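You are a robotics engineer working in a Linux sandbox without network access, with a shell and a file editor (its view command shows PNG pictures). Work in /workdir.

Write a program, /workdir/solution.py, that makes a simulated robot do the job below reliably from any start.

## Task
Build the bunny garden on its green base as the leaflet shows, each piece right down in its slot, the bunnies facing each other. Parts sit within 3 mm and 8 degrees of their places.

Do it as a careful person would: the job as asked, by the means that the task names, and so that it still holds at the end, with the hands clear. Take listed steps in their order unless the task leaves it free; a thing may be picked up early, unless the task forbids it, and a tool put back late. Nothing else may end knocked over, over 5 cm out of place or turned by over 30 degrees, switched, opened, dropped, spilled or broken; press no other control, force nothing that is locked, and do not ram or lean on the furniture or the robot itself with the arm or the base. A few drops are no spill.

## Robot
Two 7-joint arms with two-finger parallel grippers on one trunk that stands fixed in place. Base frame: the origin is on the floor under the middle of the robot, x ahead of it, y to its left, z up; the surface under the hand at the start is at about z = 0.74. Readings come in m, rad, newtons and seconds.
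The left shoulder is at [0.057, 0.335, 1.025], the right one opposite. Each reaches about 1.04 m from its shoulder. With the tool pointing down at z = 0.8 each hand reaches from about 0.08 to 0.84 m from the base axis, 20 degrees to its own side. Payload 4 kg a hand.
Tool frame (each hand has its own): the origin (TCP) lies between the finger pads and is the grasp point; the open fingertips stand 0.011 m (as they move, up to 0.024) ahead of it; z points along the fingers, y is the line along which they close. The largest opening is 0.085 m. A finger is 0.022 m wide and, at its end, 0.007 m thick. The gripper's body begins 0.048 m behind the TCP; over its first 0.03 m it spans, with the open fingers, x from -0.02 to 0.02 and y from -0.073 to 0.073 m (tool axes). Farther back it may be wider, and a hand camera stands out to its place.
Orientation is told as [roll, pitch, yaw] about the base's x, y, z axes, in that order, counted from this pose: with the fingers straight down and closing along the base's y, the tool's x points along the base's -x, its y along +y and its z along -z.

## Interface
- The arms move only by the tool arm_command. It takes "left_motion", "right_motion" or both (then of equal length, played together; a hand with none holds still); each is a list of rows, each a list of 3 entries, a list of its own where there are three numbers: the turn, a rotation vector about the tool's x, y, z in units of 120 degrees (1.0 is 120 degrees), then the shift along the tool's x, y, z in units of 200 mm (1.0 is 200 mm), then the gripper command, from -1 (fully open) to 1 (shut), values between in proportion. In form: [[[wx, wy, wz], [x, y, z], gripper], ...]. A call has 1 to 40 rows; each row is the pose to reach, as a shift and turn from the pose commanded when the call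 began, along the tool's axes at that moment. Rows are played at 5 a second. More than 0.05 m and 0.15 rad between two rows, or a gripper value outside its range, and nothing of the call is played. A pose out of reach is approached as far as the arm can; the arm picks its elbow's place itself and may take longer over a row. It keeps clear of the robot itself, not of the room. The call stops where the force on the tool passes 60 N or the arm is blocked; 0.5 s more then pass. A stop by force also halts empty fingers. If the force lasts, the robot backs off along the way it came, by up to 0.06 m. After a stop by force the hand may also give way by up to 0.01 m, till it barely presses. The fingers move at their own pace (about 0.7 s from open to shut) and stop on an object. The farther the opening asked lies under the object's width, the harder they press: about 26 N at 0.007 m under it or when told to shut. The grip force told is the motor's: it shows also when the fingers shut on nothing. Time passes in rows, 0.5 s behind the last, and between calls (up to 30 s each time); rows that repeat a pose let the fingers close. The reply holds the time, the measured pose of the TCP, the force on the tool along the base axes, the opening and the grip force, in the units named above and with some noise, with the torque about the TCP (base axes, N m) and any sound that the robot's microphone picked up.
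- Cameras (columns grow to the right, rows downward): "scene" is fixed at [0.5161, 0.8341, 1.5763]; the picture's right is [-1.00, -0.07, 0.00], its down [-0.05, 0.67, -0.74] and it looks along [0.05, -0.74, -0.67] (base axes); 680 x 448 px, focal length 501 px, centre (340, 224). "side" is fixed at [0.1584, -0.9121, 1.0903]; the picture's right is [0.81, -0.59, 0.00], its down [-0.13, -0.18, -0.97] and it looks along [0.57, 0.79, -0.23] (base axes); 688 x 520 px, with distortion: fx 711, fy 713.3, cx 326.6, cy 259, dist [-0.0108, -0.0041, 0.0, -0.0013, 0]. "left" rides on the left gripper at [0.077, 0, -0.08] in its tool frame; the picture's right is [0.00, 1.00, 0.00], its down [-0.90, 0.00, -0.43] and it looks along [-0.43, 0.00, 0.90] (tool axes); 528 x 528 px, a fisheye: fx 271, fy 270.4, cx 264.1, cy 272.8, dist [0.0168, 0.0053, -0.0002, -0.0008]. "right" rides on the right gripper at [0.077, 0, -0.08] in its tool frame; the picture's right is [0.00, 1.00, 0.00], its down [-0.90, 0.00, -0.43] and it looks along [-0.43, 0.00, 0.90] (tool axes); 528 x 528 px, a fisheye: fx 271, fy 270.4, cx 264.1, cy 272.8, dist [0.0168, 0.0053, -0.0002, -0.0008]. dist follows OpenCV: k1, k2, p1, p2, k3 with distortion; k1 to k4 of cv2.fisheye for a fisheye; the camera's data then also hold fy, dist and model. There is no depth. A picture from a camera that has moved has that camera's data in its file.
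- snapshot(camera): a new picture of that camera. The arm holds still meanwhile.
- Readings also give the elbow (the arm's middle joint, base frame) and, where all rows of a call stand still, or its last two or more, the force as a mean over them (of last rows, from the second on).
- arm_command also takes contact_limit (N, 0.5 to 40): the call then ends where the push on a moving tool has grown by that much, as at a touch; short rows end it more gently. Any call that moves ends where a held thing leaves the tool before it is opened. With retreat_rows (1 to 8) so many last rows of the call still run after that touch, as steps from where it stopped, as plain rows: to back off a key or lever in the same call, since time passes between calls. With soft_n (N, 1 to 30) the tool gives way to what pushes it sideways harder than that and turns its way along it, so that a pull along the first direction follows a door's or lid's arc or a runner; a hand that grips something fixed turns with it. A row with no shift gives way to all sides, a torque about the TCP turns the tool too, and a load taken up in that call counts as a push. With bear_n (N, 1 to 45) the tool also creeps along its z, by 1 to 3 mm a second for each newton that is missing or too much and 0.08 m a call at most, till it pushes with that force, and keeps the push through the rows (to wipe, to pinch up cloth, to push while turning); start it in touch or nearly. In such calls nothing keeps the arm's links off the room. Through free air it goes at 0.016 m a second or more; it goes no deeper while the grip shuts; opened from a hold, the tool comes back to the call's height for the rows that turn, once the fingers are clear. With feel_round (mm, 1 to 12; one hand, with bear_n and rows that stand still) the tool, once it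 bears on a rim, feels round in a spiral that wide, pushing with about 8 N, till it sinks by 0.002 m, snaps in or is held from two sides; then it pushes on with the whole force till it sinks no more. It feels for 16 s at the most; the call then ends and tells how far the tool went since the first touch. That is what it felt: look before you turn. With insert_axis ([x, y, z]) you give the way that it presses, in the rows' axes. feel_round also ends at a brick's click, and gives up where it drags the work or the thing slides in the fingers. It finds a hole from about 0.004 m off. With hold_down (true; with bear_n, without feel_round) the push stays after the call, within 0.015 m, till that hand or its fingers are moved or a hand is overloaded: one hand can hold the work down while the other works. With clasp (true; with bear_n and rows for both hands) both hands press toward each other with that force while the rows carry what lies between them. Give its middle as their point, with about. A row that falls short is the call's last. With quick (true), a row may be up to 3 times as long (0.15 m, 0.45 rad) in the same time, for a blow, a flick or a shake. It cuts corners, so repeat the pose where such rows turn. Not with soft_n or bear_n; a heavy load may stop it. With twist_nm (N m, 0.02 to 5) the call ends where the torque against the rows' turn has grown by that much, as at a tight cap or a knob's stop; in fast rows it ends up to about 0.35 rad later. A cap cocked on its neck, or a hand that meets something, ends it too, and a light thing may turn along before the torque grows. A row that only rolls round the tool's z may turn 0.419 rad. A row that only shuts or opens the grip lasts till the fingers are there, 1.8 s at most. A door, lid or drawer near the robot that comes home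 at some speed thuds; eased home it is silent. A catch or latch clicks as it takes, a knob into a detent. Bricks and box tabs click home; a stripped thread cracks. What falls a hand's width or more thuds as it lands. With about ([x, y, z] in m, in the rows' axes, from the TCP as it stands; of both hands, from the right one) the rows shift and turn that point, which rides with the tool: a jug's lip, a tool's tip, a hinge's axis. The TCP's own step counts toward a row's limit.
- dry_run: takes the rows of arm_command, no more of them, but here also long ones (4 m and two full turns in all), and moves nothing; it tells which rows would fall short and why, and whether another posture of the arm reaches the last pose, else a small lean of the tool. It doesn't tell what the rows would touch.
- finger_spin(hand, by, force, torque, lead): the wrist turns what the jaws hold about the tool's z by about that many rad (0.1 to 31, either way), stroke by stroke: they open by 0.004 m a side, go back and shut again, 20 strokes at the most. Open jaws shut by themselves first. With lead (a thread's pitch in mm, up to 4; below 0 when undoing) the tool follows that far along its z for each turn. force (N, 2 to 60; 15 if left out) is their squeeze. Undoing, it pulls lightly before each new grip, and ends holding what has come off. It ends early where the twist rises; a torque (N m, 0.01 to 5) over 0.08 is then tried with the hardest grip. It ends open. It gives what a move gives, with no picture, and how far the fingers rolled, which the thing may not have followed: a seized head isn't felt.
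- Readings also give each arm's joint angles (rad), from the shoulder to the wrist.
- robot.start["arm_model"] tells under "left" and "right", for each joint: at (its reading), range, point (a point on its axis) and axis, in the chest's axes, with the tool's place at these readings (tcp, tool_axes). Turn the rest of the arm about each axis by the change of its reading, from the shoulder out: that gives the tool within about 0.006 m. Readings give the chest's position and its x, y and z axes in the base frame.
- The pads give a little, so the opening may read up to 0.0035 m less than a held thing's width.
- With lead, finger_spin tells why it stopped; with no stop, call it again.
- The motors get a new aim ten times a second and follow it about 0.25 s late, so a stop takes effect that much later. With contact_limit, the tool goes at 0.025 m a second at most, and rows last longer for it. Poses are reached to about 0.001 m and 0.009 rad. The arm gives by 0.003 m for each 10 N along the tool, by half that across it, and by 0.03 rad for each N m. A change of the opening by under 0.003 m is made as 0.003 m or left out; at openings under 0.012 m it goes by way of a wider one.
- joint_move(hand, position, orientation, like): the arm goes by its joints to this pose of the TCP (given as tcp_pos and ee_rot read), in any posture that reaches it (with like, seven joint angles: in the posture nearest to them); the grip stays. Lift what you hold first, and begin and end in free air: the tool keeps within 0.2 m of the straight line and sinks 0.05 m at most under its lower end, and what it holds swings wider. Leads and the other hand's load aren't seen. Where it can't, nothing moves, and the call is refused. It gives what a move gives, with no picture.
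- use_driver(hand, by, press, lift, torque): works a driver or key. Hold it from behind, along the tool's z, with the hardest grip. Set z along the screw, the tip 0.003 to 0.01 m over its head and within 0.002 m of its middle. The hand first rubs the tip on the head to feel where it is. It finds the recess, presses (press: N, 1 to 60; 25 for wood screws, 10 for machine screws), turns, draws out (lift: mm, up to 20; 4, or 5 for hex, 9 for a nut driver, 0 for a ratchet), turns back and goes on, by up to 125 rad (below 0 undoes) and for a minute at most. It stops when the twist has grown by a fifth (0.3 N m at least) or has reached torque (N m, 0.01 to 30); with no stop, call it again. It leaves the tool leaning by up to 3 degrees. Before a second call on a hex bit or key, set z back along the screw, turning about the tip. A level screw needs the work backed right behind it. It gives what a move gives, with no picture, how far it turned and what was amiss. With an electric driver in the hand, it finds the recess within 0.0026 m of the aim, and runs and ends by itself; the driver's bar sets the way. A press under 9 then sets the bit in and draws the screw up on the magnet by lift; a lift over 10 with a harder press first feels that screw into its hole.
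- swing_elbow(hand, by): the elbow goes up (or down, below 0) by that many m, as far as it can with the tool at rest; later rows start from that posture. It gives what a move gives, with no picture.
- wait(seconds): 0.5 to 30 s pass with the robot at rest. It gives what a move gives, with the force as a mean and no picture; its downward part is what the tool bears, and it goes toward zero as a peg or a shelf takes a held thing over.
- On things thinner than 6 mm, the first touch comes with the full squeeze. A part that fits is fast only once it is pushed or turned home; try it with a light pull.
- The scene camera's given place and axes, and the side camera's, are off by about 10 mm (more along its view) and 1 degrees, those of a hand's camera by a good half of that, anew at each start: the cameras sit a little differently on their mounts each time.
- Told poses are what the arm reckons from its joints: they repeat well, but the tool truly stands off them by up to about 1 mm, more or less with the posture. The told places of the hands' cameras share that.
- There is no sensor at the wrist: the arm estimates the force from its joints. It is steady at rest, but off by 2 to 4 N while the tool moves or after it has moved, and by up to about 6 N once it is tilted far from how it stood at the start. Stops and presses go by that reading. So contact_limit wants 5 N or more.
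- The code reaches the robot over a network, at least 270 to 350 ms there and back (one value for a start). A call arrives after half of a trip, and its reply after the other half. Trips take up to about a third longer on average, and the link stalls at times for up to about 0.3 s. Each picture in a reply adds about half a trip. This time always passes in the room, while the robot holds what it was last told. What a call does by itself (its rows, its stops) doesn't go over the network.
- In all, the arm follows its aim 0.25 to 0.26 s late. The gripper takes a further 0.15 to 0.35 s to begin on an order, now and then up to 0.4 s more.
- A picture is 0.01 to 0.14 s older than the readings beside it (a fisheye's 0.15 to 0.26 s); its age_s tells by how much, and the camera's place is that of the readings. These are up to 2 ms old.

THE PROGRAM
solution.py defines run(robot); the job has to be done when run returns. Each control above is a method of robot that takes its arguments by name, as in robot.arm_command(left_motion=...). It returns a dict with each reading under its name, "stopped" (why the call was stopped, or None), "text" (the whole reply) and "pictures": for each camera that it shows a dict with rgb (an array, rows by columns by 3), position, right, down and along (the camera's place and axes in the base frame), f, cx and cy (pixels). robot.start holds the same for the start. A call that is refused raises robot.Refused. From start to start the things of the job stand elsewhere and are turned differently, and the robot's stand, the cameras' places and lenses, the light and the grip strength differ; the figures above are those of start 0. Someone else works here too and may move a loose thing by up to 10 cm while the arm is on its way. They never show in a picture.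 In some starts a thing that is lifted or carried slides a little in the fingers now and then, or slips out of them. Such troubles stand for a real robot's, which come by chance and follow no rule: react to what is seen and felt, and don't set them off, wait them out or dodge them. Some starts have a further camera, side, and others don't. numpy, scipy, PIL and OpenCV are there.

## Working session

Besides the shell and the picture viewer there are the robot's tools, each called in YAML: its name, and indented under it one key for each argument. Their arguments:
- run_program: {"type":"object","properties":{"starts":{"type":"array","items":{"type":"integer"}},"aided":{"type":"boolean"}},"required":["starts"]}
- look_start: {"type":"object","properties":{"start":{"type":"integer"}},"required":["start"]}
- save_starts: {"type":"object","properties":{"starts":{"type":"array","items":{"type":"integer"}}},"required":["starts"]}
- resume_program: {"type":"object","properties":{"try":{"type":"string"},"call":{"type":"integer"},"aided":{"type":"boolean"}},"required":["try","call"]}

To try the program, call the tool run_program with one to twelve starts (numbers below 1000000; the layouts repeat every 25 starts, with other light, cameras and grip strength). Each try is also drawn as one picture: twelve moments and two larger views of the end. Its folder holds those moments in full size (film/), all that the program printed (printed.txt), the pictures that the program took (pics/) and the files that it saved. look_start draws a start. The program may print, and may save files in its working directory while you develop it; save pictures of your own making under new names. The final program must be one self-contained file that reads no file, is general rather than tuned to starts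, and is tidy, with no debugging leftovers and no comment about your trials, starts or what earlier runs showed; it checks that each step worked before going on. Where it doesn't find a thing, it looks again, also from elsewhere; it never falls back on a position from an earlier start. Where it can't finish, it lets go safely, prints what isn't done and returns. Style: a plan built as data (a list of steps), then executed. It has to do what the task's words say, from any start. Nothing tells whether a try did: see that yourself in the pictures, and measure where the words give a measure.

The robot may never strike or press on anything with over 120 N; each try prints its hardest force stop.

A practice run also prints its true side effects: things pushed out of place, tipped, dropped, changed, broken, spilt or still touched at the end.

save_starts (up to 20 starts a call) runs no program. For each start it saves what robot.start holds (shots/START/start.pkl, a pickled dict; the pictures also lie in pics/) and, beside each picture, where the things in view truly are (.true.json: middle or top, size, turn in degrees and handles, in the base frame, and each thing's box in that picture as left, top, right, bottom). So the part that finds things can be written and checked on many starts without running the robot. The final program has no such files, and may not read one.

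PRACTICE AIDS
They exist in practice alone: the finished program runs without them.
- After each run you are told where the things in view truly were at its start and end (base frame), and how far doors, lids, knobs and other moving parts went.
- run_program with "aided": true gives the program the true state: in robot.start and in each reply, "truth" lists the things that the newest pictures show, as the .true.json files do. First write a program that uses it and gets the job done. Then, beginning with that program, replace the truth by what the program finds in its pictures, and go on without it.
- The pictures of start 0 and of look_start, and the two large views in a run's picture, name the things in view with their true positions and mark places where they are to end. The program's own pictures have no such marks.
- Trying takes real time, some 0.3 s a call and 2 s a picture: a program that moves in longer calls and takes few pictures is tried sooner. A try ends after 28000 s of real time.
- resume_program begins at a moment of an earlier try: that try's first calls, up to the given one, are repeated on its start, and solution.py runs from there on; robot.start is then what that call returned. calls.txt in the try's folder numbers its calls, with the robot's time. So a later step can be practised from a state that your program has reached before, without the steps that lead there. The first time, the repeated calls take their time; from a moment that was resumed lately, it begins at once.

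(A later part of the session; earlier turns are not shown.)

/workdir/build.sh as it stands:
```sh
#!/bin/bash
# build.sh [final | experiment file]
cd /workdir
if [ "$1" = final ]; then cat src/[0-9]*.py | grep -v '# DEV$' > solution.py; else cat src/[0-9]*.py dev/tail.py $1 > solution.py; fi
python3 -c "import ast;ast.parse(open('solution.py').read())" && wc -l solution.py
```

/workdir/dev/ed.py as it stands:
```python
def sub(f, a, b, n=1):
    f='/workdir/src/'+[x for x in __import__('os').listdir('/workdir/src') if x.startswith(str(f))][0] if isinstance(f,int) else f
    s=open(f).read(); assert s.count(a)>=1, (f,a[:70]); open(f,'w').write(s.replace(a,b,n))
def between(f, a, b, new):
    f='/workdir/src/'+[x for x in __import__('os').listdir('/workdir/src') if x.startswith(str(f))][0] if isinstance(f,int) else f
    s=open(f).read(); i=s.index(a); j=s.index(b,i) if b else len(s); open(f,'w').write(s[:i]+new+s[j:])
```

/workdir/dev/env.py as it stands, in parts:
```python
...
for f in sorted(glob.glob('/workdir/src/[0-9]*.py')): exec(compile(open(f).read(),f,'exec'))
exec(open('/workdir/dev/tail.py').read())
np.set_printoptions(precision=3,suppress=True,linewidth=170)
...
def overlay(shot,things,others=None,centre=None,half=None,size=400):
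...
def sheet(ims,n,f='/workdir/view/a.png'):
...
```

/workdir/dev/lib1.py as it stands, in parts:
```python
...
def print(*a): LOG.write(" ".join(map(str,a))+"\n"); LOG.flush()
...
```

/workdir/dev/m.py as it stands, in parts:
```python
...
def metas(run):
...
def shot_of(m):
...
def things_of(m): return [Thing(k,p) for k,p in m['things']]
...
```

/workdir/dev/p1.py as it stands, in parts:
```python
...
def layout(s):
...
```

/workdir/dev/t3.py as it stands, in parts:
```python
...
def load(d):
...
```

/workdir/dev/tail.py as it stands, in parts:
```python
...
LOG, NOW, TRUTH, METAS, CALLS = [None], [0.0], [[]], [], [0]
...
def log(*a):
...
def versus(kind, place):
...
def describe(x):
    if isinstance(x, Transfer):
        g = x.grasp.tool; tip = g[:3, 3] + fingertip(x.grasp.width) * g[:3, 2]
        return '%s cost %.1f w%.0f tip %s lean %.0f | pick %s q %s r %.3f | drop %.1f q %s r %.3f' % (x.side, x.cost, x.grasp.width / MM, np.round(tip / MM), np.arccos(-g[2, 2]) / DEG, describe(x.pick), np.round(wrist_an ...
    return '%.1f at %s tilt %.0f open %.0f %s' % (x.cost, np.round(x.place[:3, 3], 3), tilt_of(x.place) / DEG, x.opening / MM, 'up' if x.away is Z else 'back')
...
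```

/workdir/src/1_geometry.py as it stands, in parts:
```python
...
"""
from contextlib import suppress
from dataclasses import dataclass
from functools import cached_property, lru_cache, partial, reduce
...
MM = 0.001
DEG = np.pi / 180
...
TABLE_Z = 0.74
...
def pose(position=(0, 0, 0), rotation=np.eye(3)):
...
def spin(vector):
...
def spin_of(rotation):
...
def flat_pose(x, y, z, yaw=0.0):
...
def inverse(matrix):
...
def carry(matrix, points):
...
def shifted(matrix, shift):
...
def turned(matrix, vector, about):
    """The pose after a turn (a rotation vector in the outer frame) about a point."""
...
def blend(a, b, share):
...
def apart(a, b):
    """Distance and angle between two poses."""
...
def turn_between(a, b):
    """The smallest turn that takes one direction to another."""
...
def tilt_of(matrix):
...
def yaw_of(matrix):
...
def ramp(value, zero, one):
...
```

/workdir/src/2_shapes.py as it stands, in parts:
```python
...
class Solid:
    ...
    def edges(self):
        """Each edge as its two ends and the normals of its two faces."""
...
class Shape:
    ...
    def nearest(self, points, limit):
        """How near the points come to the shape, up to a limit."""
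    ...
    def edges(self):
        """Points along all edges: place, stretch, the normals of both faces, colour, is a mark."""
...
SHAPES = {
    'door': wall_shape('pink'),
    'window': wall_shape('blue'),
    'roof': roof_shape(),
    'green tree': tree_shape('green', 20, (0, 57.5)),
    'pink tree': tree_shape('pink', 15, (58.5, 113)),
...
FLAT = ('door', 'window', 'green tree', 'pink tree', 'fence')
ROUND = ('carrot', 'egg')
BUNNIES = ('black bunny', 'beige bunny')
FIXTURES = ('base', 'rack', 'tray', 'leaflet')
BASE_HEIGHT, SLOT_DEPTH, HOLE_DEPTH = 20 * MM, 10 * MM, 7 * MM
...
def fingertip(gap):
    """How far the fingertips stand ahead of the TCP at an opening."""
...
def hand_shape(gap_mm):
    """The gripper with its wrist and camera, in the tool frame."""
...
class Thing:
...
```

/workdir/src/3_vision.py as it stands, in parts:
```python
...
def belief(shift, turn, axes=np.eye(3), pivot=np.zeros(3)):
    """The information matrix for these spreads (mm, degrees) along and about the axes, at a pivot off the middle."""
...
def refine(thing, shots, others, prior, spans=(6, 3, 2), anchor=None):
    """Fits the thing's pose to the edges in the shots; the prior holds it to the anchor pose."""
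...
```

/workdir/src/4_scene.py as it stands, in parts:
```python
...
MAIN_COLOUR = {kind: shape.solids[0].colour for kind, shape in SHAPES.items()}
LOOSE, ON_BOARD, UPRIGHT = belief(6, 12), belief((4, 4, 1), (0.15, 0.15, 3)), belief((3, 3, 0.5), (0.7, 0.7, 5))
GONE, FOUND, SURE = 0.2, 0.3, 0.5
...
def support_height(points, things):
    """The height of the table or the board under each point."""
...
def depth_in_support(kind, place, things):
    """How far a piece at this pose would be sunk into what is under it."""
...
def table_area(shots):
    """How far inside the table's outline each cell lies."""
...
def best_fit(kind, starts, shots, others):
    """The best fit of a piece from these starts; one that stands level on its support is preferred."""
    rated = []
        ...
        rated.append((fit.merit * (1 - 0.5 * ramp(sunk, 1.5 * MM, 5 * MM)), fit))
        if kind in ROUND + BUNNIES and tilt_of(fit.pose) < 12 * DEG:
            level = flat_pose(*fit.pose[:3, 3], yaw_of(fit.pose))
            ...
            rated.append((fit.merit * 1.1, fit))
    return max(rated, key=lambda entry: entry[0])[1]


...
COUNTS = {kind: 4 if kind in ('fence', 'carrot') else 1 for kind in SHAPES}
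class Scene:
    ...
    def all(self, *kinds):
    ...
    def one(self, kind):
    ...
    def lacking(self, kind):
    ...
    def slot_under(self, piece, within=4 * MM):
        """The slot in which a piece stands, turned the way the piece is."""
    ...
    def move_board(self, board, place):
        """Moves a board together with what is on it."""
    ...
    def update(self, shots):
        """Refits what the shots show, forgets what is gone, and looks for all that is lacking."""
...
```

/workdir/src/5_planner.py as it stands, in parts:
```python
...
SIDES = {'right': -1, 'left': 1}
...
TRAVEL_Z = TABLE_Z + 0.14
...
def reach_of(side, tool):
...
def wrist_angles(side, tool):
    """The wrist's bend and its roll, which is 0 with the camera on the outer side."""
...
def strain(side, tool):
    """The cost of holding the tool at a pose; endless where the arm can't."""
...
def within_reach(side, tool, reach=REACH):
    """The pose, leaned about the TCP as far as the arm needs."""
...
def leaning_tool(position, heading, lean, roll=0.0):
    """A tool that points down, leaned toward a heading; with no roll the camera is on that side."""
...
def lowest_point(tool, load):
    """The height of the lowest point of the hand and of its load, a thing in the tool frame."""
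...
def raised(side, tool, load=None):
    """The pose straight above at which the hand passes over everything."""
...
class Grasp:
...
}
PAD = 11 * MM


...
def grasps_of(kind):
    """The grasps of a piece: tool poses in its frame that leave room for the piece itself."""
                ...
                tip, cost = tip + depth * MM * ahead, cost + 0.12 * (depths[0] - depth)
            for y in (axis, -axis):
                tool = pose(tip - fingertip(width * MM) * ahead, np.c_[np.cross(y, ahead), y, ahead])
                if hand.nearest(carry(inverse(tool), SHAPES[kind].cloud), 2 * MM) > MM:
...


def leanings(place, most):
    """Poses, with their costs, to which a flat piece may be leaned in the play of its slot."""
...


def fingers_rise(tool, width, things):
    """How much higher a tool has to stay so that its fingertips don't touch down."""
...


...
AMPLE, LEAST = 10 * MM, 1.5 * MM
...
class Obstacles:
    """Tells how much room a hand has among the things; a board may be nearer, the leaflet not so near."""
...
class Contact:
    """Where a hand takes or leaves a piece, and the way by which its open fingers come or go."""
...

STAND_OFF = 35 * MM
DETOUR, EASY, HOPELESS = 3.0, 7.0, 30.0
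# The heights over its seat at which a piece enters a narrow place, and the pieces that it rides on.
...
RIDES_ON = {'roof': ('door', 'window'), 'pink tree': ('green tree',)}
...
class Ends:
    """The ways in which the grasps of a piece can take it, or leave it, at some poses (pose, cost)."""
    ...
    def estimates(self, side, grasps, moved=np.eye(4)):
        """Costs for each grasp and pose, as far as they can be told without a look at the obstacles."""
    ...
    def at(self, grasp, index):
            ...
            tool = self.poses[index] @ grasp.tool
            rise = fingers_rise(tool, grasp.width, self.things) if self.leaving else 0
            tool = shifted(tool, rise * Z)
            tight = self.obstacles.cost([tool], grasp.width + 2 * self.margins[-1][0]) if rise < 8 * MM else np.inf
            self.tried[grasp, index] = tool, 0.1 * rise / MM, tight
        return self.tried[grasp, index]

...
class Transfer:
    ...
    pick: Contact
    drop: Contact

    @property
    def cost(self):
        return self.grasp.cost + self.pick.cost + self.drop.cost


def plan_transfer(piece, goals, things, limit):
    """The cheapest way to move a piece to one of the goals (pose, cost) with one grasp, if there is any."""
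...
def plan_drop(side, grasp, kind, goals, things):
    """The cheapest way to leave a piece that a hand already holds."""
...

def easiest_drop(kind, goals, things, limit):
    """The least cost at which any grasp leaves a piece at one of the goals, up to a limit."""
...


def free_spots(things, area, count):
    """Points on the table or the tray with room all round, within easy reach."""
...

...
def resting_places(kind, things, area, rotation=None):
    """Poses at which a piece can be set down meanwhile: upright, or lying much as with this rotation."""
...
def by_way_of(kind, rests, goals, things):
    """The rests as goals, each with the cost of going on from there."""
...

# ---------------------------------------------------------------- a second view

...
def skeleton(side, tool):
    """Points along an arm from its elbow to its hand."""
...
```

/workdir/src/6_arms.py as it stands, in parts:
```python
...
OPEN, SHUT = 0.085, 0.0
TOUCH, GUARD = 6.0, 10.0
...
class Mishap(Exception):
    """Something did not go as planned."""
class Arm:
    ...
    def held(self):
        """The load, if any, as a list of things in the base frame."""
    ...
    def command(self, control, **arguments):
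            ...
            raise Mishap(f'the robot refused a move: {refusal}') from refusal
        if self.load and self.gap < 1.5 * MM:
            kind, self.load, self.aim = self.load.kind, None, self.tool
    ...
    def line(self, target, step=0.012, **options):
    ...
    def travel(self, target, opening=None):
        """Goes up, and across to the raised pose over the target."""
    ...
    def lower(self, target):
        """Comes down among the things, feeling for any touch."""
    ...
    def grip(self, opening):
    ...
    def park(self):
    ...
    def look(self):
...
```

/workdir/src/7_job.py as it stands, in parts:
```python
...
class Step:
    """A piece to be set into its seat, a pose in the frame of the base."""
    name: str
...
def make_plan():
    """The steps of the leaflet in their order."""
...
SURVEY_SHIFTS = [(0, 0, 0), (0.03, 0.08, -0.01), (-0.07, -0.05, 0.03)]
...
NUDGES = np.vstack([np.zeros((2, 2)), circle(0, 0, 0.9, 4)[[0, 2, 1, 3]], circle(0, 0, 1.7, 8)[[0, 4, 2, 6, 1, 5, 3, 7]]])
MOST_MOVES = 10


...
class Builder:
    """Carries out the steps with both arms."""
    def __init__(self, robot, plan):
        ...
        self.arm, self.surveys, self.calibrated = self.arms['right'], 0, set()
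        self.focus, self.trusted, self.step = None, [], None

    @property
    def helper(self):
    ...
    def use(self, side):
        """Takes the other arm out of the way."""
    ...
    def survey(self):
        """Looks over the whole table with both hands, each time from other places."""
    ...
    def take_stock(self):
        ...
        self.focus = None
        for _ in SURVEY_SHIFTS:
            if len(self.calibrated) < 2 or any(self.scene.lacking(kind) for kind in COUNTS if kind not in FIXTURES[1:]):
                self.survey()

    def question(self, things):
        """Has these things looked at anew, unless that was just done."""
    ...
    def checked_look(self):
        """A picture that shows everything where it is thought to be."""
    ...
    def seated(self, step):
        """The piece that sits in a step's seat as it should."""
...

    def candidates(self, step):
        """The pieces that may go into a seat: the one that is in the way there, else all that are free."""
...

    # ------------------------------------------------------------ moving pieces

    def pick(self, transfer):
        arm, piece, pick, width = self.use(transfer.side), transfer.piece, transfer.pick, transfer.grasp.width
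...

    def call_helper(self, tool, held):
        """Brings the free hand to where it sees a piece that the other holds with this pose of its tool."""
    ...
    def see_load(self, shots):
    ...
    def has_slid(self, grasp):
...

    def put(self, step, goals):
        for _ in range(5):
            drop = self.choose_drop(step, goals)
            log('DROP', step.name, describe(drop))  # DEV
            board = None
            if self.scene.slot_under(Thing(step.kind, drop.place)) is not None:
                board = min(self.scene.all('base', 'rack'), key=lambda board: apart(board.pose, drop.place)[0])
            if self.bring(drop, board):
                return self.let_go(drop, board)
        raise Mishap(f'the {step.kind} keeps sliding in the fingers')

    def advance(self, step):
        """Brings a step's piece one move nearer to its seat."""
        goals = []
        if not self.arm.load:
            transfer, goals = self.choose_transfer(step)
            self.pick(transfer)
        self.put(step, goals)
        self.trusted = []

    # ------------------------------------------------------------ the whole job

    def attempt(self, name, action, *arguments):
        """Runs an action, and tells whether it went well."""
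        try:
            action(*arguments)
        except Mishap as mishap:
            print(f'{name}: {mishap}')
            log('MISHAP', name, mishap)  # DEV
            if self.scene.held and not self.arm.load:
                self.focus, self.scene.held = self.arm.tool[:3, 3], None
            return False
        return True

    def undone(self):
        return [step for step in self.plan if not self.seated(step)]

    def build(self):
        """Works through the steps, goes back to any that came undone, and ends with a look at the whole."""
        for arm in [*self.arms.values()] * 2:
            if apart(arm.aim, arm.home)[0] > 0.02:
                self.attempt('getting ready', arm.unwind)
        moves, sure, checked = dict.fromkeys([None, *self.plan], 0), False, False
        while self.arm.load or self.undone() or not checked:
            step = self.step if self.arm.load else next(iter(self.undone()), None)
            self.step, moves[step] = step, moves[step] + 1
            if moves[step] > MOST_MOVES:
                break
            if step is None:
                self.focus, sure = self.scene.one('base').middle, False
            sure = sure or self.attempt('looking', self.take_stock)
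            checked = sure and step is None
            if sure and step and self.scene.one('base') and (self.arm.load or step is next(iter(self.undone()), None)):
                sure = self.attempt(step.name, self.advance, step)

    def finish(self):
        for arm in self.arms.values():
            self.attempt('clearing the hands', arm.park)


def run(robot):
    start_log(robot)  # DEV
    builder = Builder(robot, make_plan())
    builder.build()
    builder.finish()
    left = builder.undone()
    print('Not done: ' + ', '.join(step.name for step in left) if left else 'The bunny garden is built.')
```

```bash
cd /workdir && cat > /tmp/e.py <<'E'
exec(open('/workdir/dev/ed.py').read())
# ---- scene: flat pieces lying level
between(4,"        if kind in ROUND + BUNNIES and tilt_of(fit.pose) < 12 * DEG:","    return max(rated",'''        up = np.sign(fit.pose[2, 1]) * fit.pose[:3, 1] if kind in FLAT else fit.pose[:3, 2]
        if up[2] > np.cos((8 if kind in FLAT else 12) * DEG) and kind != 'roof':
            level = turned(fit.pose, turn_between(up, Z), Thing(kind, fit.pose).middle if kind in FLAT else fit.pose[:3, 3])
            rise = depth_in_support(kind, level, others)
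            rise -= HOLE_DEPTH * (kind == 'carrot' and rise > HOLE_DEPTH / 2)
            fit = refine(Thing(kind, shifted(level, rise * Z)), shots, others, LEVEL, spans=(4, 3, 2))
            rated.append((fit.merit * 1.1, fit))
''')
sub(4,"LOOSE, ON_BOARD, UPRIGHT =","LOOSE, ON_BOARD, LEVEL =")
sub(4,"one that stands level on its support is preferred","one that rests level on its support is preferred")
# ---- planner
sub(5,"PAD = 11 * MM\n",'''# Closing axis, width and spot (along, height) at which a flat piece that lies on its face is taken by its edges.
WALL_EDGES = [(X, 64, (0, height)) for height in (12, 26, 40)]
EDGES = {
    'door': WALL_EDGES, 'window': WALL_EDGES,
    'green tree': [(X, 40, (0, 4)), (X, 69, (0, 68))], 'pink tree': [(X, 30, (0, 4)), (X, 69, (0, 68))],
    'fence': [(Z, 58, (along, 29)) for along in range(-42, 43, 21)],
}
# Width and middle of the strips between the base's front edge and its two pockets.
WEBS = [(15, (68, -77.5)), (40, (-50, -65))]
PAD = 11 * MM


def pinches(tip, ahead, axis, width, cost):
    """The two grasps that bring the fingertips to a point and close along an axis."""
    position = tip - fingertip(width * MM) * ahead
    return [Grasp(pose(position, np.c_[np.cross(y, ahead), y, ahead]), width * MM, cost) for y in (axis, -axis)]
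''')
between(5,"            for y in (axis, -axis):\n                tool = pose(tip","def leanings(",'''            grasps += [grasp for grasp in pinches(tip, ahead, axis, width, cost + lean ** 2 * (2 if kind in BUNNIES else 0.8))
                       if hand.nearest(carry(inverse(grasp.tool), SHAPES[kind].cloud), 2 * MM) > MM]
    return grasps


def edge_grasps_of(kind):
    return [grasp for (axis, width, (along, height)), lean in product(EDGES.get(kind, ()), np.arange(-24, 25, 8) * DEG)
            for grasp in pinches(np.array([along, 2.4, height]) * MM - PAD * abs(np.sin(lean)) * Y, spin(axis * lean) @ Y,
                                 axis, width, 1 + 20 * lean ** 2 + (0.03 * height if axis is X else 1.2 - 0.028 * abs(along)))]


''')
sub(5,'''            rise = fingers_rise(tool, grasp.width, self.things) if self.leaving else 0
            tool = shifted(tool, rise * Z)
            tight = self.obstacles.cost([tool], grasp.width + 2 * self.margins[-1][0]) if rise < 8 * MM else np.inf
            self.tried[grasp, index] = tool, 0.1 * rise / MM, tight
''','''            rise = fingers_rise(tool, grasp.width, self.things)
            tool, most = shifted(tool, rise * Z), 8 * MM if self.leaving else 1.7 * MM
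            tight = self.obstacles.cost([tool], grasp.width + 2 * self.margins[-1][0]) if rise < most else np.inf
            self.tried[grasp, index] = tool, 0.8 * rise / most, tight
''')
sub(5,"self.grasp.cost + self.pick.cost + self.drop.cost","self.grasp.cost + self.pick.cost + (self.drop.cost if self.drop else 0)")
sub(5,"    drop: Contact\n","    drop: Contact = None\n")
between(5,"def easiest_drop(","def free_spots(",'''def cheapest(ends, grasps, limit, enough=0.0):
    """The side, grasp and contact of least cost under a limit, if any; the search ends at one that is cheap enough."""
    options = [(grasp.cost + row.min(), side, grasp, row) for side in SIDES for grasp, row in zip(grasps, ends.estimates(side, grasps))]
    best = None
    for estimate, side, grasp, row in sorted(options, key=lambda option: option[0]):
        if estimate >= limit or limit < enough:
            break
        contact = ends.best(side, grasp, row, limit - grasp.cost)
        if contact:
            best, limit = (side, grasp, contact), grasp.cost + contact.cost - 0.2
    return best


def plan_pick(piece, things):
    """The cheapest way to get a piece into a hand, from which the other hand is to take it."""
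    picks = Ends(piece.kind, [(piece.pose, 0)], [thing for thing in things if thing is not piece], False)
    best = cheapest(picks, grasps_of(piece.kind) + edge_grasps_of(piece.kind), HOPELESS)
    return best and Transfer(best[0], piece, *best[1:])


def hands_apart(first, second):
    """The room between two hands on one piece, while either comes or goes with open fingers."""
    hands = [hand_shape(round((grasp.width + 2 * HANDOVER_MARGIN) / MM)) for grasp in (first, second)]
    steps = [pose(back * Z) @ inverse(first.tool) @ second.tool @ pose(-out * Z) for back, out in ((0, 0), (0.02, 0), (0, 0.02))]
    return min(min(hands[0].nearest(carry(step, hands[1].wires), AMPLE), hands[1].nearest(carry(inverse(step), hands[0].wires), AMPLE))
               for step in steps)


def plan_handover(side, held, kind, goals, things, spots):
    """The pose in the air at which the other hand can take a piece for the goals, and its grasp; None if there is none."""
    taker, drops, grasps = next(other for other in SIDES if other != side), Ends(kind, goals, things, True), grasps_of(kind)
    turns = Rotation.random(1500, random_state=0).as_matrix()
    places = np.array([pose(np.r_[spot[:2], TRAVEL_Z + 0.07] - turn @ SHAPES[kind].middle, turn) for spot in spots for turn in turns])
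    giving = strain(side, places @ held.tool)
    places, giving = places[giving < np.inf], giving[giving < np.inf]
    best, limit = None, HOPELESS
    for grasp, row in sorted(zip(grasps, drops.estimates(taker, grasps)), key=lambda option: option[0].cost + option[1].min()):
        if grasp.cost + row.min() >= limit:
            break
        room = hands_apart(held, grasp)
        cost = grasp.cost + 10 * (1 - room / AMPLE) if room > 0.4 * AMPLE else np.inf
        drop = drops.best(taker, grasp, row, limit - cost)
        costs = cost + drop.cost + giving + strain(taker, places @ grasp.tool) if drop else []
        for index in np.argsort(costs)[:40]:
            first, second = skeleton(side, places[index] @ held.tool), skeleton(taker, places[index] @ grasp.tool)
            gap = cKDTree(first[:-2]).query(second[:-2])[0].min()
            total = costs[index] + 6 * ramp(gap, 0.3, 0.2) + 10 * ramp(SIDES[side] * (second - first)[6, 1], -0.25, 0)
            if gap > 0.2 and total < limit:
                best, limit = (places[index], grasp), total - 0.2
    return best


''')
sub(5,"STAND_OFF = 35 * MM\n","STAND_OFF, HANDOVER_MARGIN = 35 * MM, 6 * MM\n")
sub(5,"def fingers_rise(",'''def seat_goals(kind, place):
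    return leanings(place, 4 if kind in FLAT and kind != 'pink tree' else 0)


def fingers_rise(''')
sub(5,"# ---------------------------------------------------------------- a second view",'''# ---------------------------------------------------------------- where the base should lie

def hardship(place, seats, order, fixtures, limit):
    """For each seat in turn, by how much it is hard to fill with the base at a pose; ends where their sum is past a limit."""
    excess = np.zeros(len(seats))
    built = [Thing(kind, place @ seat) for kind, seat in seats]
    for index in order:
        kind, things = built[index].kind, [Thing('base', place), *fixtures, *built[:index]]
        best = cheapest(Ends(kind, seat_goals(kind, built[index].pose), things, True), grasps_of(kind), 2 * EASY, EASY - 2)
        excess[index] = max((best[1].cost + best[2].cost if best else 2 * EASY) - EASY + 1.5, 0)
        if excess.sum() >= limit:
            break
    return excess


def plan_haul(base, goal, things):
    """The cheapest way to pinch the base and slide it to a pose, if nothing is in its way."""
    others = [thing for thing in things if thing is not base]
    around = np.vstack([carry(thing.pose, thing.shape.cloud) for thing in others
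                        if support_height(thing.middle[None], [base])[0] == TABLE_Z])
    obstacles, best = Obstacles(others), None
    least = min(base.shape.nearest(carry(inverse(base.pose), around), AMPLE), 8 * MM)
    for (width, middle), lean in product(WEBS, (0, -12 * DEG, 12 * DEG)):
        tip = np.r_[middle, 12] * MM + PAD * abs(np.sin(lean)) * Z
        for grasp, side in product(pinches(tip, spin(Y * lean) @ -Z, Y, width, 20 * lean ** 2), SIDES):
            path = np.array([blend(base.pose @ grasp.tool, goal @ grasp.tool, share) for share in np.linspace(0, 1, 6)])
            cost = strain(side, path).max()
            if cost + grasp.cost < (best.cost if best else EASY) and all(
                    base.shape.nearest(carry(grasp.tool @ inverse(tool), around), AMPLE) > least - MM for tool in path):
                ways = [step for end in path[[0, -1]] for step in np.linspace(end, raised(side, end), 8)]
                cost += obstacles.cost([*path, *ways], grasp.width + 10 * MM)
                if cost + grasp.cost < (best.cost if best else EASY):
                    best = Transfer(side, base, grasp, Contact(base.pose, path[0], grasp.width + 10 * MM, Z, cost),
                                    Contact(goal, path[-1], grasp.width + 10 * MM, Z, 0))
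    return best


def ease_base(base, origin, seats, open_seats, things):
    """A haul that brings all open seats within reach and keeps the base near its origin; None if it lies well enough."""
    fixtures = [thing for thing in things if thing.kind in FIXTURES[1:]]
    excess = hardship(base.pose, seats, open_seats, fixtures, np.inf)
    order, best, limit = sorted(open_seats, key=lambda index: -excess[index]), None, excess.sum() - 2
    log('hardship', np.round(excess, 1))  # DEV
    shifts = [(-0.04, 0), (-0.03, -0.025), (-0.03, 0.025), (-0.02, 0), (0, -0.03), (0, 0.03), (0, 0)]
    for turn, shift in product((0, -10, 10, -20, 20), shifts):
        goal = flat_pose(*origin[:2, 3] + shift, base.pose[2, 3], yaw_of(origin) + turn * DEG)
        haul = plan_haul(base, goal, things) if limit > 0 else None
        total = hardship(goal, seats, order, fixtures, limit).sum() if haul else np.inf
        if total < limit:
            best, limit = haul, total - 0.6
    return best


# ---------------------------------------------------------------- a second view''')
E
python3 /tmp/e.py; cat > dev/p2.py <<'E'
exec(open('/workdir/dev/p1.py').read().split("if __name__")[0]); LOG[0]=sys.stdout
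seats=[(s.kind,s.seat) for s in make_plan()]
for s in map(int,sys.argv[1:]):
    th,base=layout(s); t0=time.time(); h=ease_base(base,base.pose,seats,range(16),th)
    print(s,'%.0fs'%(time.time()-t0),h and (h.side,round(h.cost,1),h.grasp.width,np.round((h.drop.place-base.pose)[:2,3],3),round((yaw_of(inverse(base.pose)@h.drop.place))/DEG)), h and np.round(hardship(h.drop.place,seats,range(16),[t for t in th if t.kind in FIXTURES[1:]],99),1),flush=True)
E
(python3 dev/p2.py 0 11 2 > /tmp/o1 2>&1 & python3 dev/p2.py 20 23 6 > /tmp/o2 2>&1; wait); cat /tmp/o1 /tmp/o2
```

```text
   0     0 hardship [0.  0.  0.  0.  0.  0.  0.  0.  0.  0.  8.5 0.  0.  0.  0.  0. ]
0 11s ('right', np.float64(0.0), 0.015, array([-0.04,  0.  ]), 0) [0. 0. 0. 0. 0. 0. 0. 0. 0. 0. 0. 0. 0. 0. 0. 0.]
   0     0 hardship [0.  0.  0.  0.  0.  8.5 0.  0.  8.5 8.5 0.  0.  0.  0.  0.  0. ]
11 6s ('right', np.float64(0.0), 0.015, array([-0.04,  0.  ]), -10) [0.  0.  0.  0.  0.  0.  0.  0.  0.2 0.  0.  0.  0.  0.  0.  0. ]
   0     0 hardship [0.  0.  0.  0.  0.  0.  0.  0.  1.6 0.  0.  0.  0.  0.  0.  0. ]
2 2s None None
   0     0 hardship [0.  0.  0.  0.  0.  0.  8.5 0.  0.  0.  1.3 0.  0.  0.  0.  0. ]
20 12s ('left', np.float64(0.0), 0.015, array([-0.04,  0.  ]), 0) [0. 0. 0. 0. 0. 0. 0. 0. 0. 0. 0. 0. 0. 0. 0. 0.]
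   0     0 hardship [0.  0.  0.  0.  0.  0.  0.  0.  0.  0.  8.5 0.  0.  0.  0.  0. ]
23 7s ('left', np.float64(0.0), 0.015, array([-0.04,  0.  ]), 0) [0. 0. 0. 0. 0. 0. 0. 0. 0. 0. 0. 0. 0. 0. 0. 0.]
   0     0 hardship [0.  0.  0.  0.  0.  0.  0.  0.  0.  0.  1.1 0.  0.  0.  0.  0. ]
6 3s None None
```

```bash
cd /workdir && cat > /tmp/e.py <<'E'
exec(open('/workdir/dev/ed.py').read())
sub(1,"from contextlib import suppress\n","from collections import Counter\nfrom contextlib import suppress\n")
sub(6,"        if self.load and self.gap < 1.5 * MM:","        if self.load and (self.gap < 1.5 * MM or 'left the tool' in (self.reading['stopped'] or '')):")
sub(7,'"""A piece to be set into its seat, a pose in the frame of the base."""','"""A piece to be set into its seat, a pose in the frame of the base; with no seat it is to be set aside."""')
sub(7,"MOST_MOVES = 10\n","MOST_MOVES, MOST_LOOKS, MOST_SURVEYS = 10, 50, 9\n")
sub(7,"        self.focus, self.trusted, self.step = None, [], None\n","        self.step, self.unsure, self.focus, self.trusted = None, True, None, []\n        self.base_origin = self.base_approved = None\n")
between(7,"        for _ in SURVEY_SHIFTS:\n            if len(self.calibrated)","    def question(",'''        for _ in SURVEY_SHIFTS[:MOST_SURVEYS - self.surveys]:
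            if len(self.calibrated) < 2 or any(self.scene.lacking(kind) for kind in COUNTS if kind not in FIXTURES[1:]):
                self.survey()
        if len(self.calibrated) < 2 or not self.scene.one('base'):
            raise Mishap('the base cannot be made out')
        self.unsure = False

''')
between(7,"    def candidates(","    # ------------------------------------------------------------ moving",'''    def undone(self):
        return [step for step in self.plan if not self.seated(step)]

    def on_base(self, kind):
        return [piece for piece in self.scene.all(kind) if support_height(piece.middle[None], self.scene.all('base'))[0] > TABLE_Z]

    def next_step(self):
        """The first step that isn't done, unless a piece that rides on its piece has to come off first."""
        step = self.undone()[0]
        rider = next((kind for kind, lower in RIDES_ON.items() if step.kind in lower and self.on_base(kind)), None)
        return Step(f'taking the {rider} off', rider, None) if rider else step

    def candidates(self, step):
        """The pieces that a step may take; one that is astray on the base goes first."""
        if step.seat is None:
            return self.on_base(step.kind)
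        free = [piece for piece in self.scene.all(step.kind) if all(self.seated(other) is not piece for other in self.plan)]
        return [piece for piece in self.on_base(step.kind) if piece in free] or free

    def destinations(self, step, piece):
        """Lists of goals for a piece, from its seat to ever longer detours."""
        kind, others = step.kind, [thing for thing in self.scene.things if thing is not piece]
        if step.seat is None:
            yield [(rest, 0) for rest in resting_places(kind, others, self.scene.area)]
            return
        goals = seat_goals(kind, self.scene.one('base').pose @ step.seat)
        yield goals
        upright = by_way_of(kind, resting_places(kind, others, self.scene.area), goals, others)
        yield upright
        lying = kind not in FLAT and tilt_of(piece.pose) > 30 * DEG
        yield by_way_of(kind, resting_places(kind, others, self.scene.area, piece.pose[:3, :3]), goals + upright, others) if lying else []

    def choose_transfer(self, step):
        """The next move of a piece for a step, and the goals that it is made for."""
        best, limit, pieces = None, HOPELESS, self.candidates(step)
        for lists in zip(*[self.destinations(step, piece) for piece in pieces]):
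            for piece, goals in zip(pieces, lists):
                transfer = plan_transfer(piece, goals, self.scene.things, limit)
                if transfer:
                    best, limit = (transfer, goals), transfer.cost - 0.2
            if limit < EASY:
                break
        for piece in pieces:
            transfer = None if best else plan_pick(piece, self.scene.things)
            best = (transfer, []) if transfer else best
        if best is None:
            self.focus = pieces[0].middle if pieces else None
            raise Mishap(f'no way was found to take the {step.kind}' if pieces else f'no {step.kind} was found')
        return best

    def choose_drop(self, step, goals):
        """Where and how the hand is to leave its piece; None if the other hand has to take it."""
        arm = self.arm
        by_edges = step.kind in FLAT and arm.width > 10 * MM
        for options in () if by_edges else chain([goals], self.destinations(step, *arm.held)):
            drop = plan_drop(arm.side, arm.grasp, step.kind, options, self.scene.things)
            if drop:
                return drop
        return None

''')
between(7,"    def pick(","    def call_helper(",'''    def close_in(self, arm, transfer, prior, hiders=()):
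        """From just outside a thing: looks at it once more, moves in and grips it."""
        piece, pick, outside = transfer.piece, transfer.pick, arm.tool
        fit = refine(piece, [arm.look()], [*self.scene.things, *hiders], prior)
        shift = Thing(piece.kind, fit.pose).middle - piece.middle
        turn = spin_of(fit.pose[:3, :3] @ piece.pose[:3, :3].T)
        log('   seen', round(fit.support, 2), int(fit.length), np.round(shift / MM, 1), np.round(turn / DEG, 1), versus(piece.kind, fit.pose))  # DEV
        self.question([piece] if fit.support < GONE and fit.length > 60 and not hiders else [])
        if np.linalg.norm(shift) > 5 * MM or np.linalg.norm(turn) > 10 * DEG:
            raise Mishap(f'the {piece.kind} is not where it was')
        if not hiders:
            shift, turn = shift * (X + Y), turn * Z if tilt_of(piece.pose) < 4 * DEG or by_edges(piece.kind, transfer.grasp) else turn
        tool = shifted(turned(pick.tool, turn, piece.middle), shift - by_edges(piece.kind, transfer.grasp) * 0.8 * MM * Z)
        arm.line(shifted(tool, 0.7 * STAND_OFF * pick.away))
        arm.line(tool, 0.003, contact_limit=TOUCH)
        missed = apart(arm.tool, tool)[0] > 3 * MM
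        if not missed:
            arm.grip(SHUT)
            missed = not -4 * MM < arm.gap - transfer.grasp.width < 2.5 * MM
        log('   grip', round(arm.gap / MM, 1), np.round((arm.tool - tool)[:3, 3] / MM, 1))  # DEV
        if missed:
            arm.grip(pick.opening)
            arm.line(outside, 0.008)
            raise Mishap(f'the fingers did not get hold of the {piece.kind}')

    def take_hold(self, transfer):
        arm, piece, pick = self.use(transfer.side), transfer.piece, transfer.pick
        log('PICK', piece.kind, describe(transfer))  # DEV
        self.focus = piece.middle
        outside = within_reach(arm.side, shifted(pick.tool, STAND_OFF * pick.away))
        arm.travel(outside, pick.opening)
        self.checked_look()
        arm.lower(outside)
        standing = belief((1.5, 1.5, 0.5), (1, 1, 1 if piece.kind in FLAT else 4))
        self.close_in(arm, transfer, standing if tilt_of(piece.pose) < 4 * DEG else belief((2, 2, 0.5), (2, 2, 4)))

    def pick(self, transfer):
        self.take_hold(transfer)
        arm, piece, pick = self.arm, transfer.piece, transfer.pick
        self.scene.things.remove(piece)
        arm.load, arm.width, self.scene.held = Thing(piece.kind, inverse(pick.tool) @ pick.place), transfer.grasp.width, piece.kind
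        in_slot = piece.kind in FLAT and tilt_of(pick.place) < 15 * DEG
        arm.line(shifted(arm.tool, 0.02 * (pick.place[:3, 2] if in_slot else Z)), 0.006)
        arm.rise()

    def hand_over(self, step):
        """Has the other hand take the piece in the air, with a grasp that can set it down."""
        giver, taker, scene, held = self.arm, self.helper, self.scene, self.arm.grasp
        goals = list(chain(*self.destinations(step, *giver.held)))
        meeting = goals and plan_handover(giver.side, held, step.kind, goals, scene.things, free_spots(scene.things, scene.area, 3))
        if not meeting:
            raise Mishap(f'no way was found to set the {step.kind} down')
        place, grasp = meeting
        log('HANDOVER', np.round(place[:3, 3], 3), np.round(grasp.tool[:3, 3] / MM), np.round((place @ held.tool)[:3, 2], 2), np.round((place @ grasp.tool)[:3, 2], 2), np.round(wrist_angles(giver.side, place @ held.tool), 1), np.round(wrist_angles(taker.side, place @ grasp.tool), 1))  # DEV
        taker.park()
        giver.travel(place @ held.tool)
        self.see_load([giver.look()])
        if self.has_slid(held):
            return
        piece, = giver.held
        tool = piece.pose @ grasp.tool
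        pick = Contact(piece.pose, tool, grasp.width + 2 * HANDOVER_MARGIN, -tool[:3, 2], 0)
        try:
            taker.travel(shifted(tool, 3 * STAND_OFF * pick.away), pick.opening)
            taker.lower(shifted(tool, STAND_OFF * pick.away))
            self.close_in(taker, Transfer(taker.side, piece, grasp, pick), belief(1.5, 2), [giver.look().hand])
        except Mishap:
            taker.line(shifted(taker.tool, 2 * STAND_OFF * pick.away))
            raise
        taker.load, taker.width, giver.load, self.arm = Thing(step.kind, inverse(grasp.tool)), grasp.width, None, taker
        giver.grip(held.width + 2 * HANDOVER_MARGIN)
        giver.line(giver.tool @ pose(-2 * STAND_OFF * Z))
        giver.park()

    def place_base(self):
        """Slides the base a little if a seat is out of reach, and tells whether it lay well already."""
        base, scene = self.scene.one('base'), self.scene
        if self.base_origin is None:
            self.base_origin = base.pose
        elif np.all(np.array(apart(base.pose, self.base_approved)) < (8 * MM, 4 * DEG)):
            return True
        haul = ease_base(base, self.base_origin, scene.seats, [self.plan.index(step) for step in self.undone()], scene.things)
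        self.base_approved = haul.drop.place if haul else base.pose
        if haul:
            self.take_hold(haul)
            self.arm.line(self.arm.tool @ inverse(haul.pick.tool) @ haul.drop.tool, 0.004, contact_limit=2 * GUARD)
            scene.move_board(base, self.arm.tool @ inverse(haul.grasp.tool))
            self.arm.grip(haul.drop.opening)
            self.arm.rise()
            self.unsure = True
        return not haul

''')
between(7,"    def put(","\n\ndef run(",'''    def put(self, step, goals):
        for _ in range(6):
            drop, board = self.choose_drop(step, goals), None
            if drop is None:
                self.hand_over(step)
                continue
            log('DROP', step.name, describe(drop))  # DEV
            if self.scene.slot_under(Thing(step.kind, drop.place)) is not None:
                board = min(self.scene.all('base', 'rack'), key=lambda board: apart(board.pose, drop.place)[0])
            if self.bring(drop, board):
                return self.let_go(drop, board)
        raise Mishap(f'the {step.kind} keeps sliding in the fingers')

    def advance(self, step):
        """Brings a step's piece one move nearer to its seat; the last piece is followed by a look at the whole."""
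        goals = []
        if not self.arm.load:
            if not self.place_base():
                return
            transfer, goals = self.choose_transfer(step)
            self.pick(transfer)
        self.put(step, goals)
        self.trusted = []
        if not self.undone():
            self.unsure, self.focus = True, self.scene.one('base').middle

    def lay_down(self):
        """Leaves the piece in the hand on a free spot, however it comes to lie."""
        arm = self.arm
        for spot in free_spots(self.scene.things, self.scene.area, 1):
            tool = leaning_tool(spot, 0, 0)
            tool = shifted(tool, (spot[2] + MM - lowest_point(tool, arm.load)) * Z)
            self.helper.park()
            arm.travel(tool)
            arm.line(tool, 0.004, contact_limit=TOUCH)
            arm.load = None
            arm.grip(min(arm.width + 16 * MM, OPEN))

    # ------------------------------------------------------------ the whole job

    def attempt(self, name, action, *arguments):
        """Runs an action; after a mishap the table has to be looked at anew."""
        try:
            action(*arguments)
        except Mishap as mishap:
            print(f'{name}: {mishap}')
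            log('MISHAP', name, mishap)  # DEV
            self.unsure = True
            if self.scene.held and not self.arm.load:
                self.focus, self.scene.held = self.arm.tool[:3, 3], None

    def build(self):
        """Works through the steps, and goes back to any that came undone."""
        for arm in [*self.arms.values()] * 2:
            if apart(arm.aim, arm.home)[0] > 0.02:
                self.attempt('getting ready', arm.unwind)
        moves = Counter()
        while self.unsure or self.arm.load or self.undone():
            if not self.unsure and not self.arm.load:
                self.step = self.next_step()
            name, action = ('looking', self.take_stock) if self.unsure else (self.step.name, partial(self.advance, self.step))
            moves[name] += 1
            if moves[name] > (MOST_LOOKS if self.unsure else MOST_MOVES):
                break
            self.attempt(name, action)

    def finish(self):
        if self.arm.load:
            self.attempt('letting go', self.lay_down)
        for arm in self.arms.values():
            self.attempt('clearing the hands', arm.park)
''')
sub(7,'''        by_edges = step.kind in FLAT and arm.width > 10 * MM
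        for options in () if by_edges else''','''        for options in () if by_edges(step.kind, arm.grasp) else''')
sub(5,"def leanings(",'''def by_edges(kind, grasp):
    return kind in FLAT and grasp.width > 10 * MM


def leanings(''')
sub('/workdir/dev/tail.py',"x.drop.cost, np.round(wrist_angles(x.side, x.drop.tool), 1), reach_of(x.side, x.drop.tool))","d.cost, np.round(wrist_angles(x.side, d.tool), 1), reach_of(x.side, d.tool))")
sub('/workdir/dev/tail.py',"        g = x.grasp.tool;","        d = x.drop or x.pick; g = x.grasp.tool;")
E
python3 /tmp/e.py && ./build.sh && cat > /tmp/b.py <<'E'
exec(open('/workdir/dev/m.py').read())
LOG[0]=sys.stdout
class R: start=pickle.load(open('/workdir/shots/0/start.pkl','rb'))
M=metas('012_start9'); print(list(M)[-5:]); b=Builder(R,make_plan()); ks=list(M)[-3:]; b.scene.things=things_of(M[ks[-1]])
b.scene.area=table_area([shot_of(M[c]) for c in M if c<30]); b.scene.update([shot_of(M[k]) for k in ks])
w=b.scene.one('window'); print(w.middle,tilt_of(w.pose)/DEG,yaw_of(w.pose)/DEG)
t0=time.time(); st=b.next_step(); tr,g=b.choose_transfer(st); print(describe(tr),time.time()-t0)
b.scene.things.remove(w); t0=time.time()
goals=list(chain(*b.destinations(st,w))); print(len(goals),time.time()-t0)
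place,gr=plan_handover(tr.side,tr.grasp,'window',goals,b.scene.things,free_spots(b.scene.things,b.scene.area,3)); print(time.time()-t0,place@tr.grasp.tool,place@gr.tool,gr.tool,hands_apart(tr.grasp,gr))
sheet([overlay(shot_of(M[k]),[w],b.scene.things,w.middle,.12,400) for k in ks],3)
E
python3 /tmp/b.py | grep -v refit
```

```text
2222 solution.py
[59, 66, 72, 74, 76]
[0.744 0.104 0.763] 90.07227141423624 51.24626684501611
left cost 2.9 w64 tip [ 0.  2. 26.] lean 90 | pick 1.1 at [0.713 0.129 0.763] tilt 90 open 76 back q [1.4 0.3] r 0.711 | drop 1.1 q [1.4 0.3] r 0.711 0.9784407615661621
6 0.32721519470214844
0.5863242149353027 [[-0.531 -0.701  0.477  0.524]
 [-0.826  0.554 -0.105 -0.163]
 [-0.19  -0.45  -0.873  0.966]
 [ 0.     0.     0.     1.   ]] [[ 0.847  0.477 -0.233  0.519]
 [ 0.318 -0.105  0.942 -0.201]
 [ 0.425 -0.873 -0.241  0.95 ]
 [ 0.     0.     0.     1.   ]] [[-0.609  0.     0.793 -0.011]
 [ 0.     1.     0.     0.   ]
 [-0.793  0.    -0.609  0.063]
 [ 0.     0.     0.     1.   ]] 0.01
```

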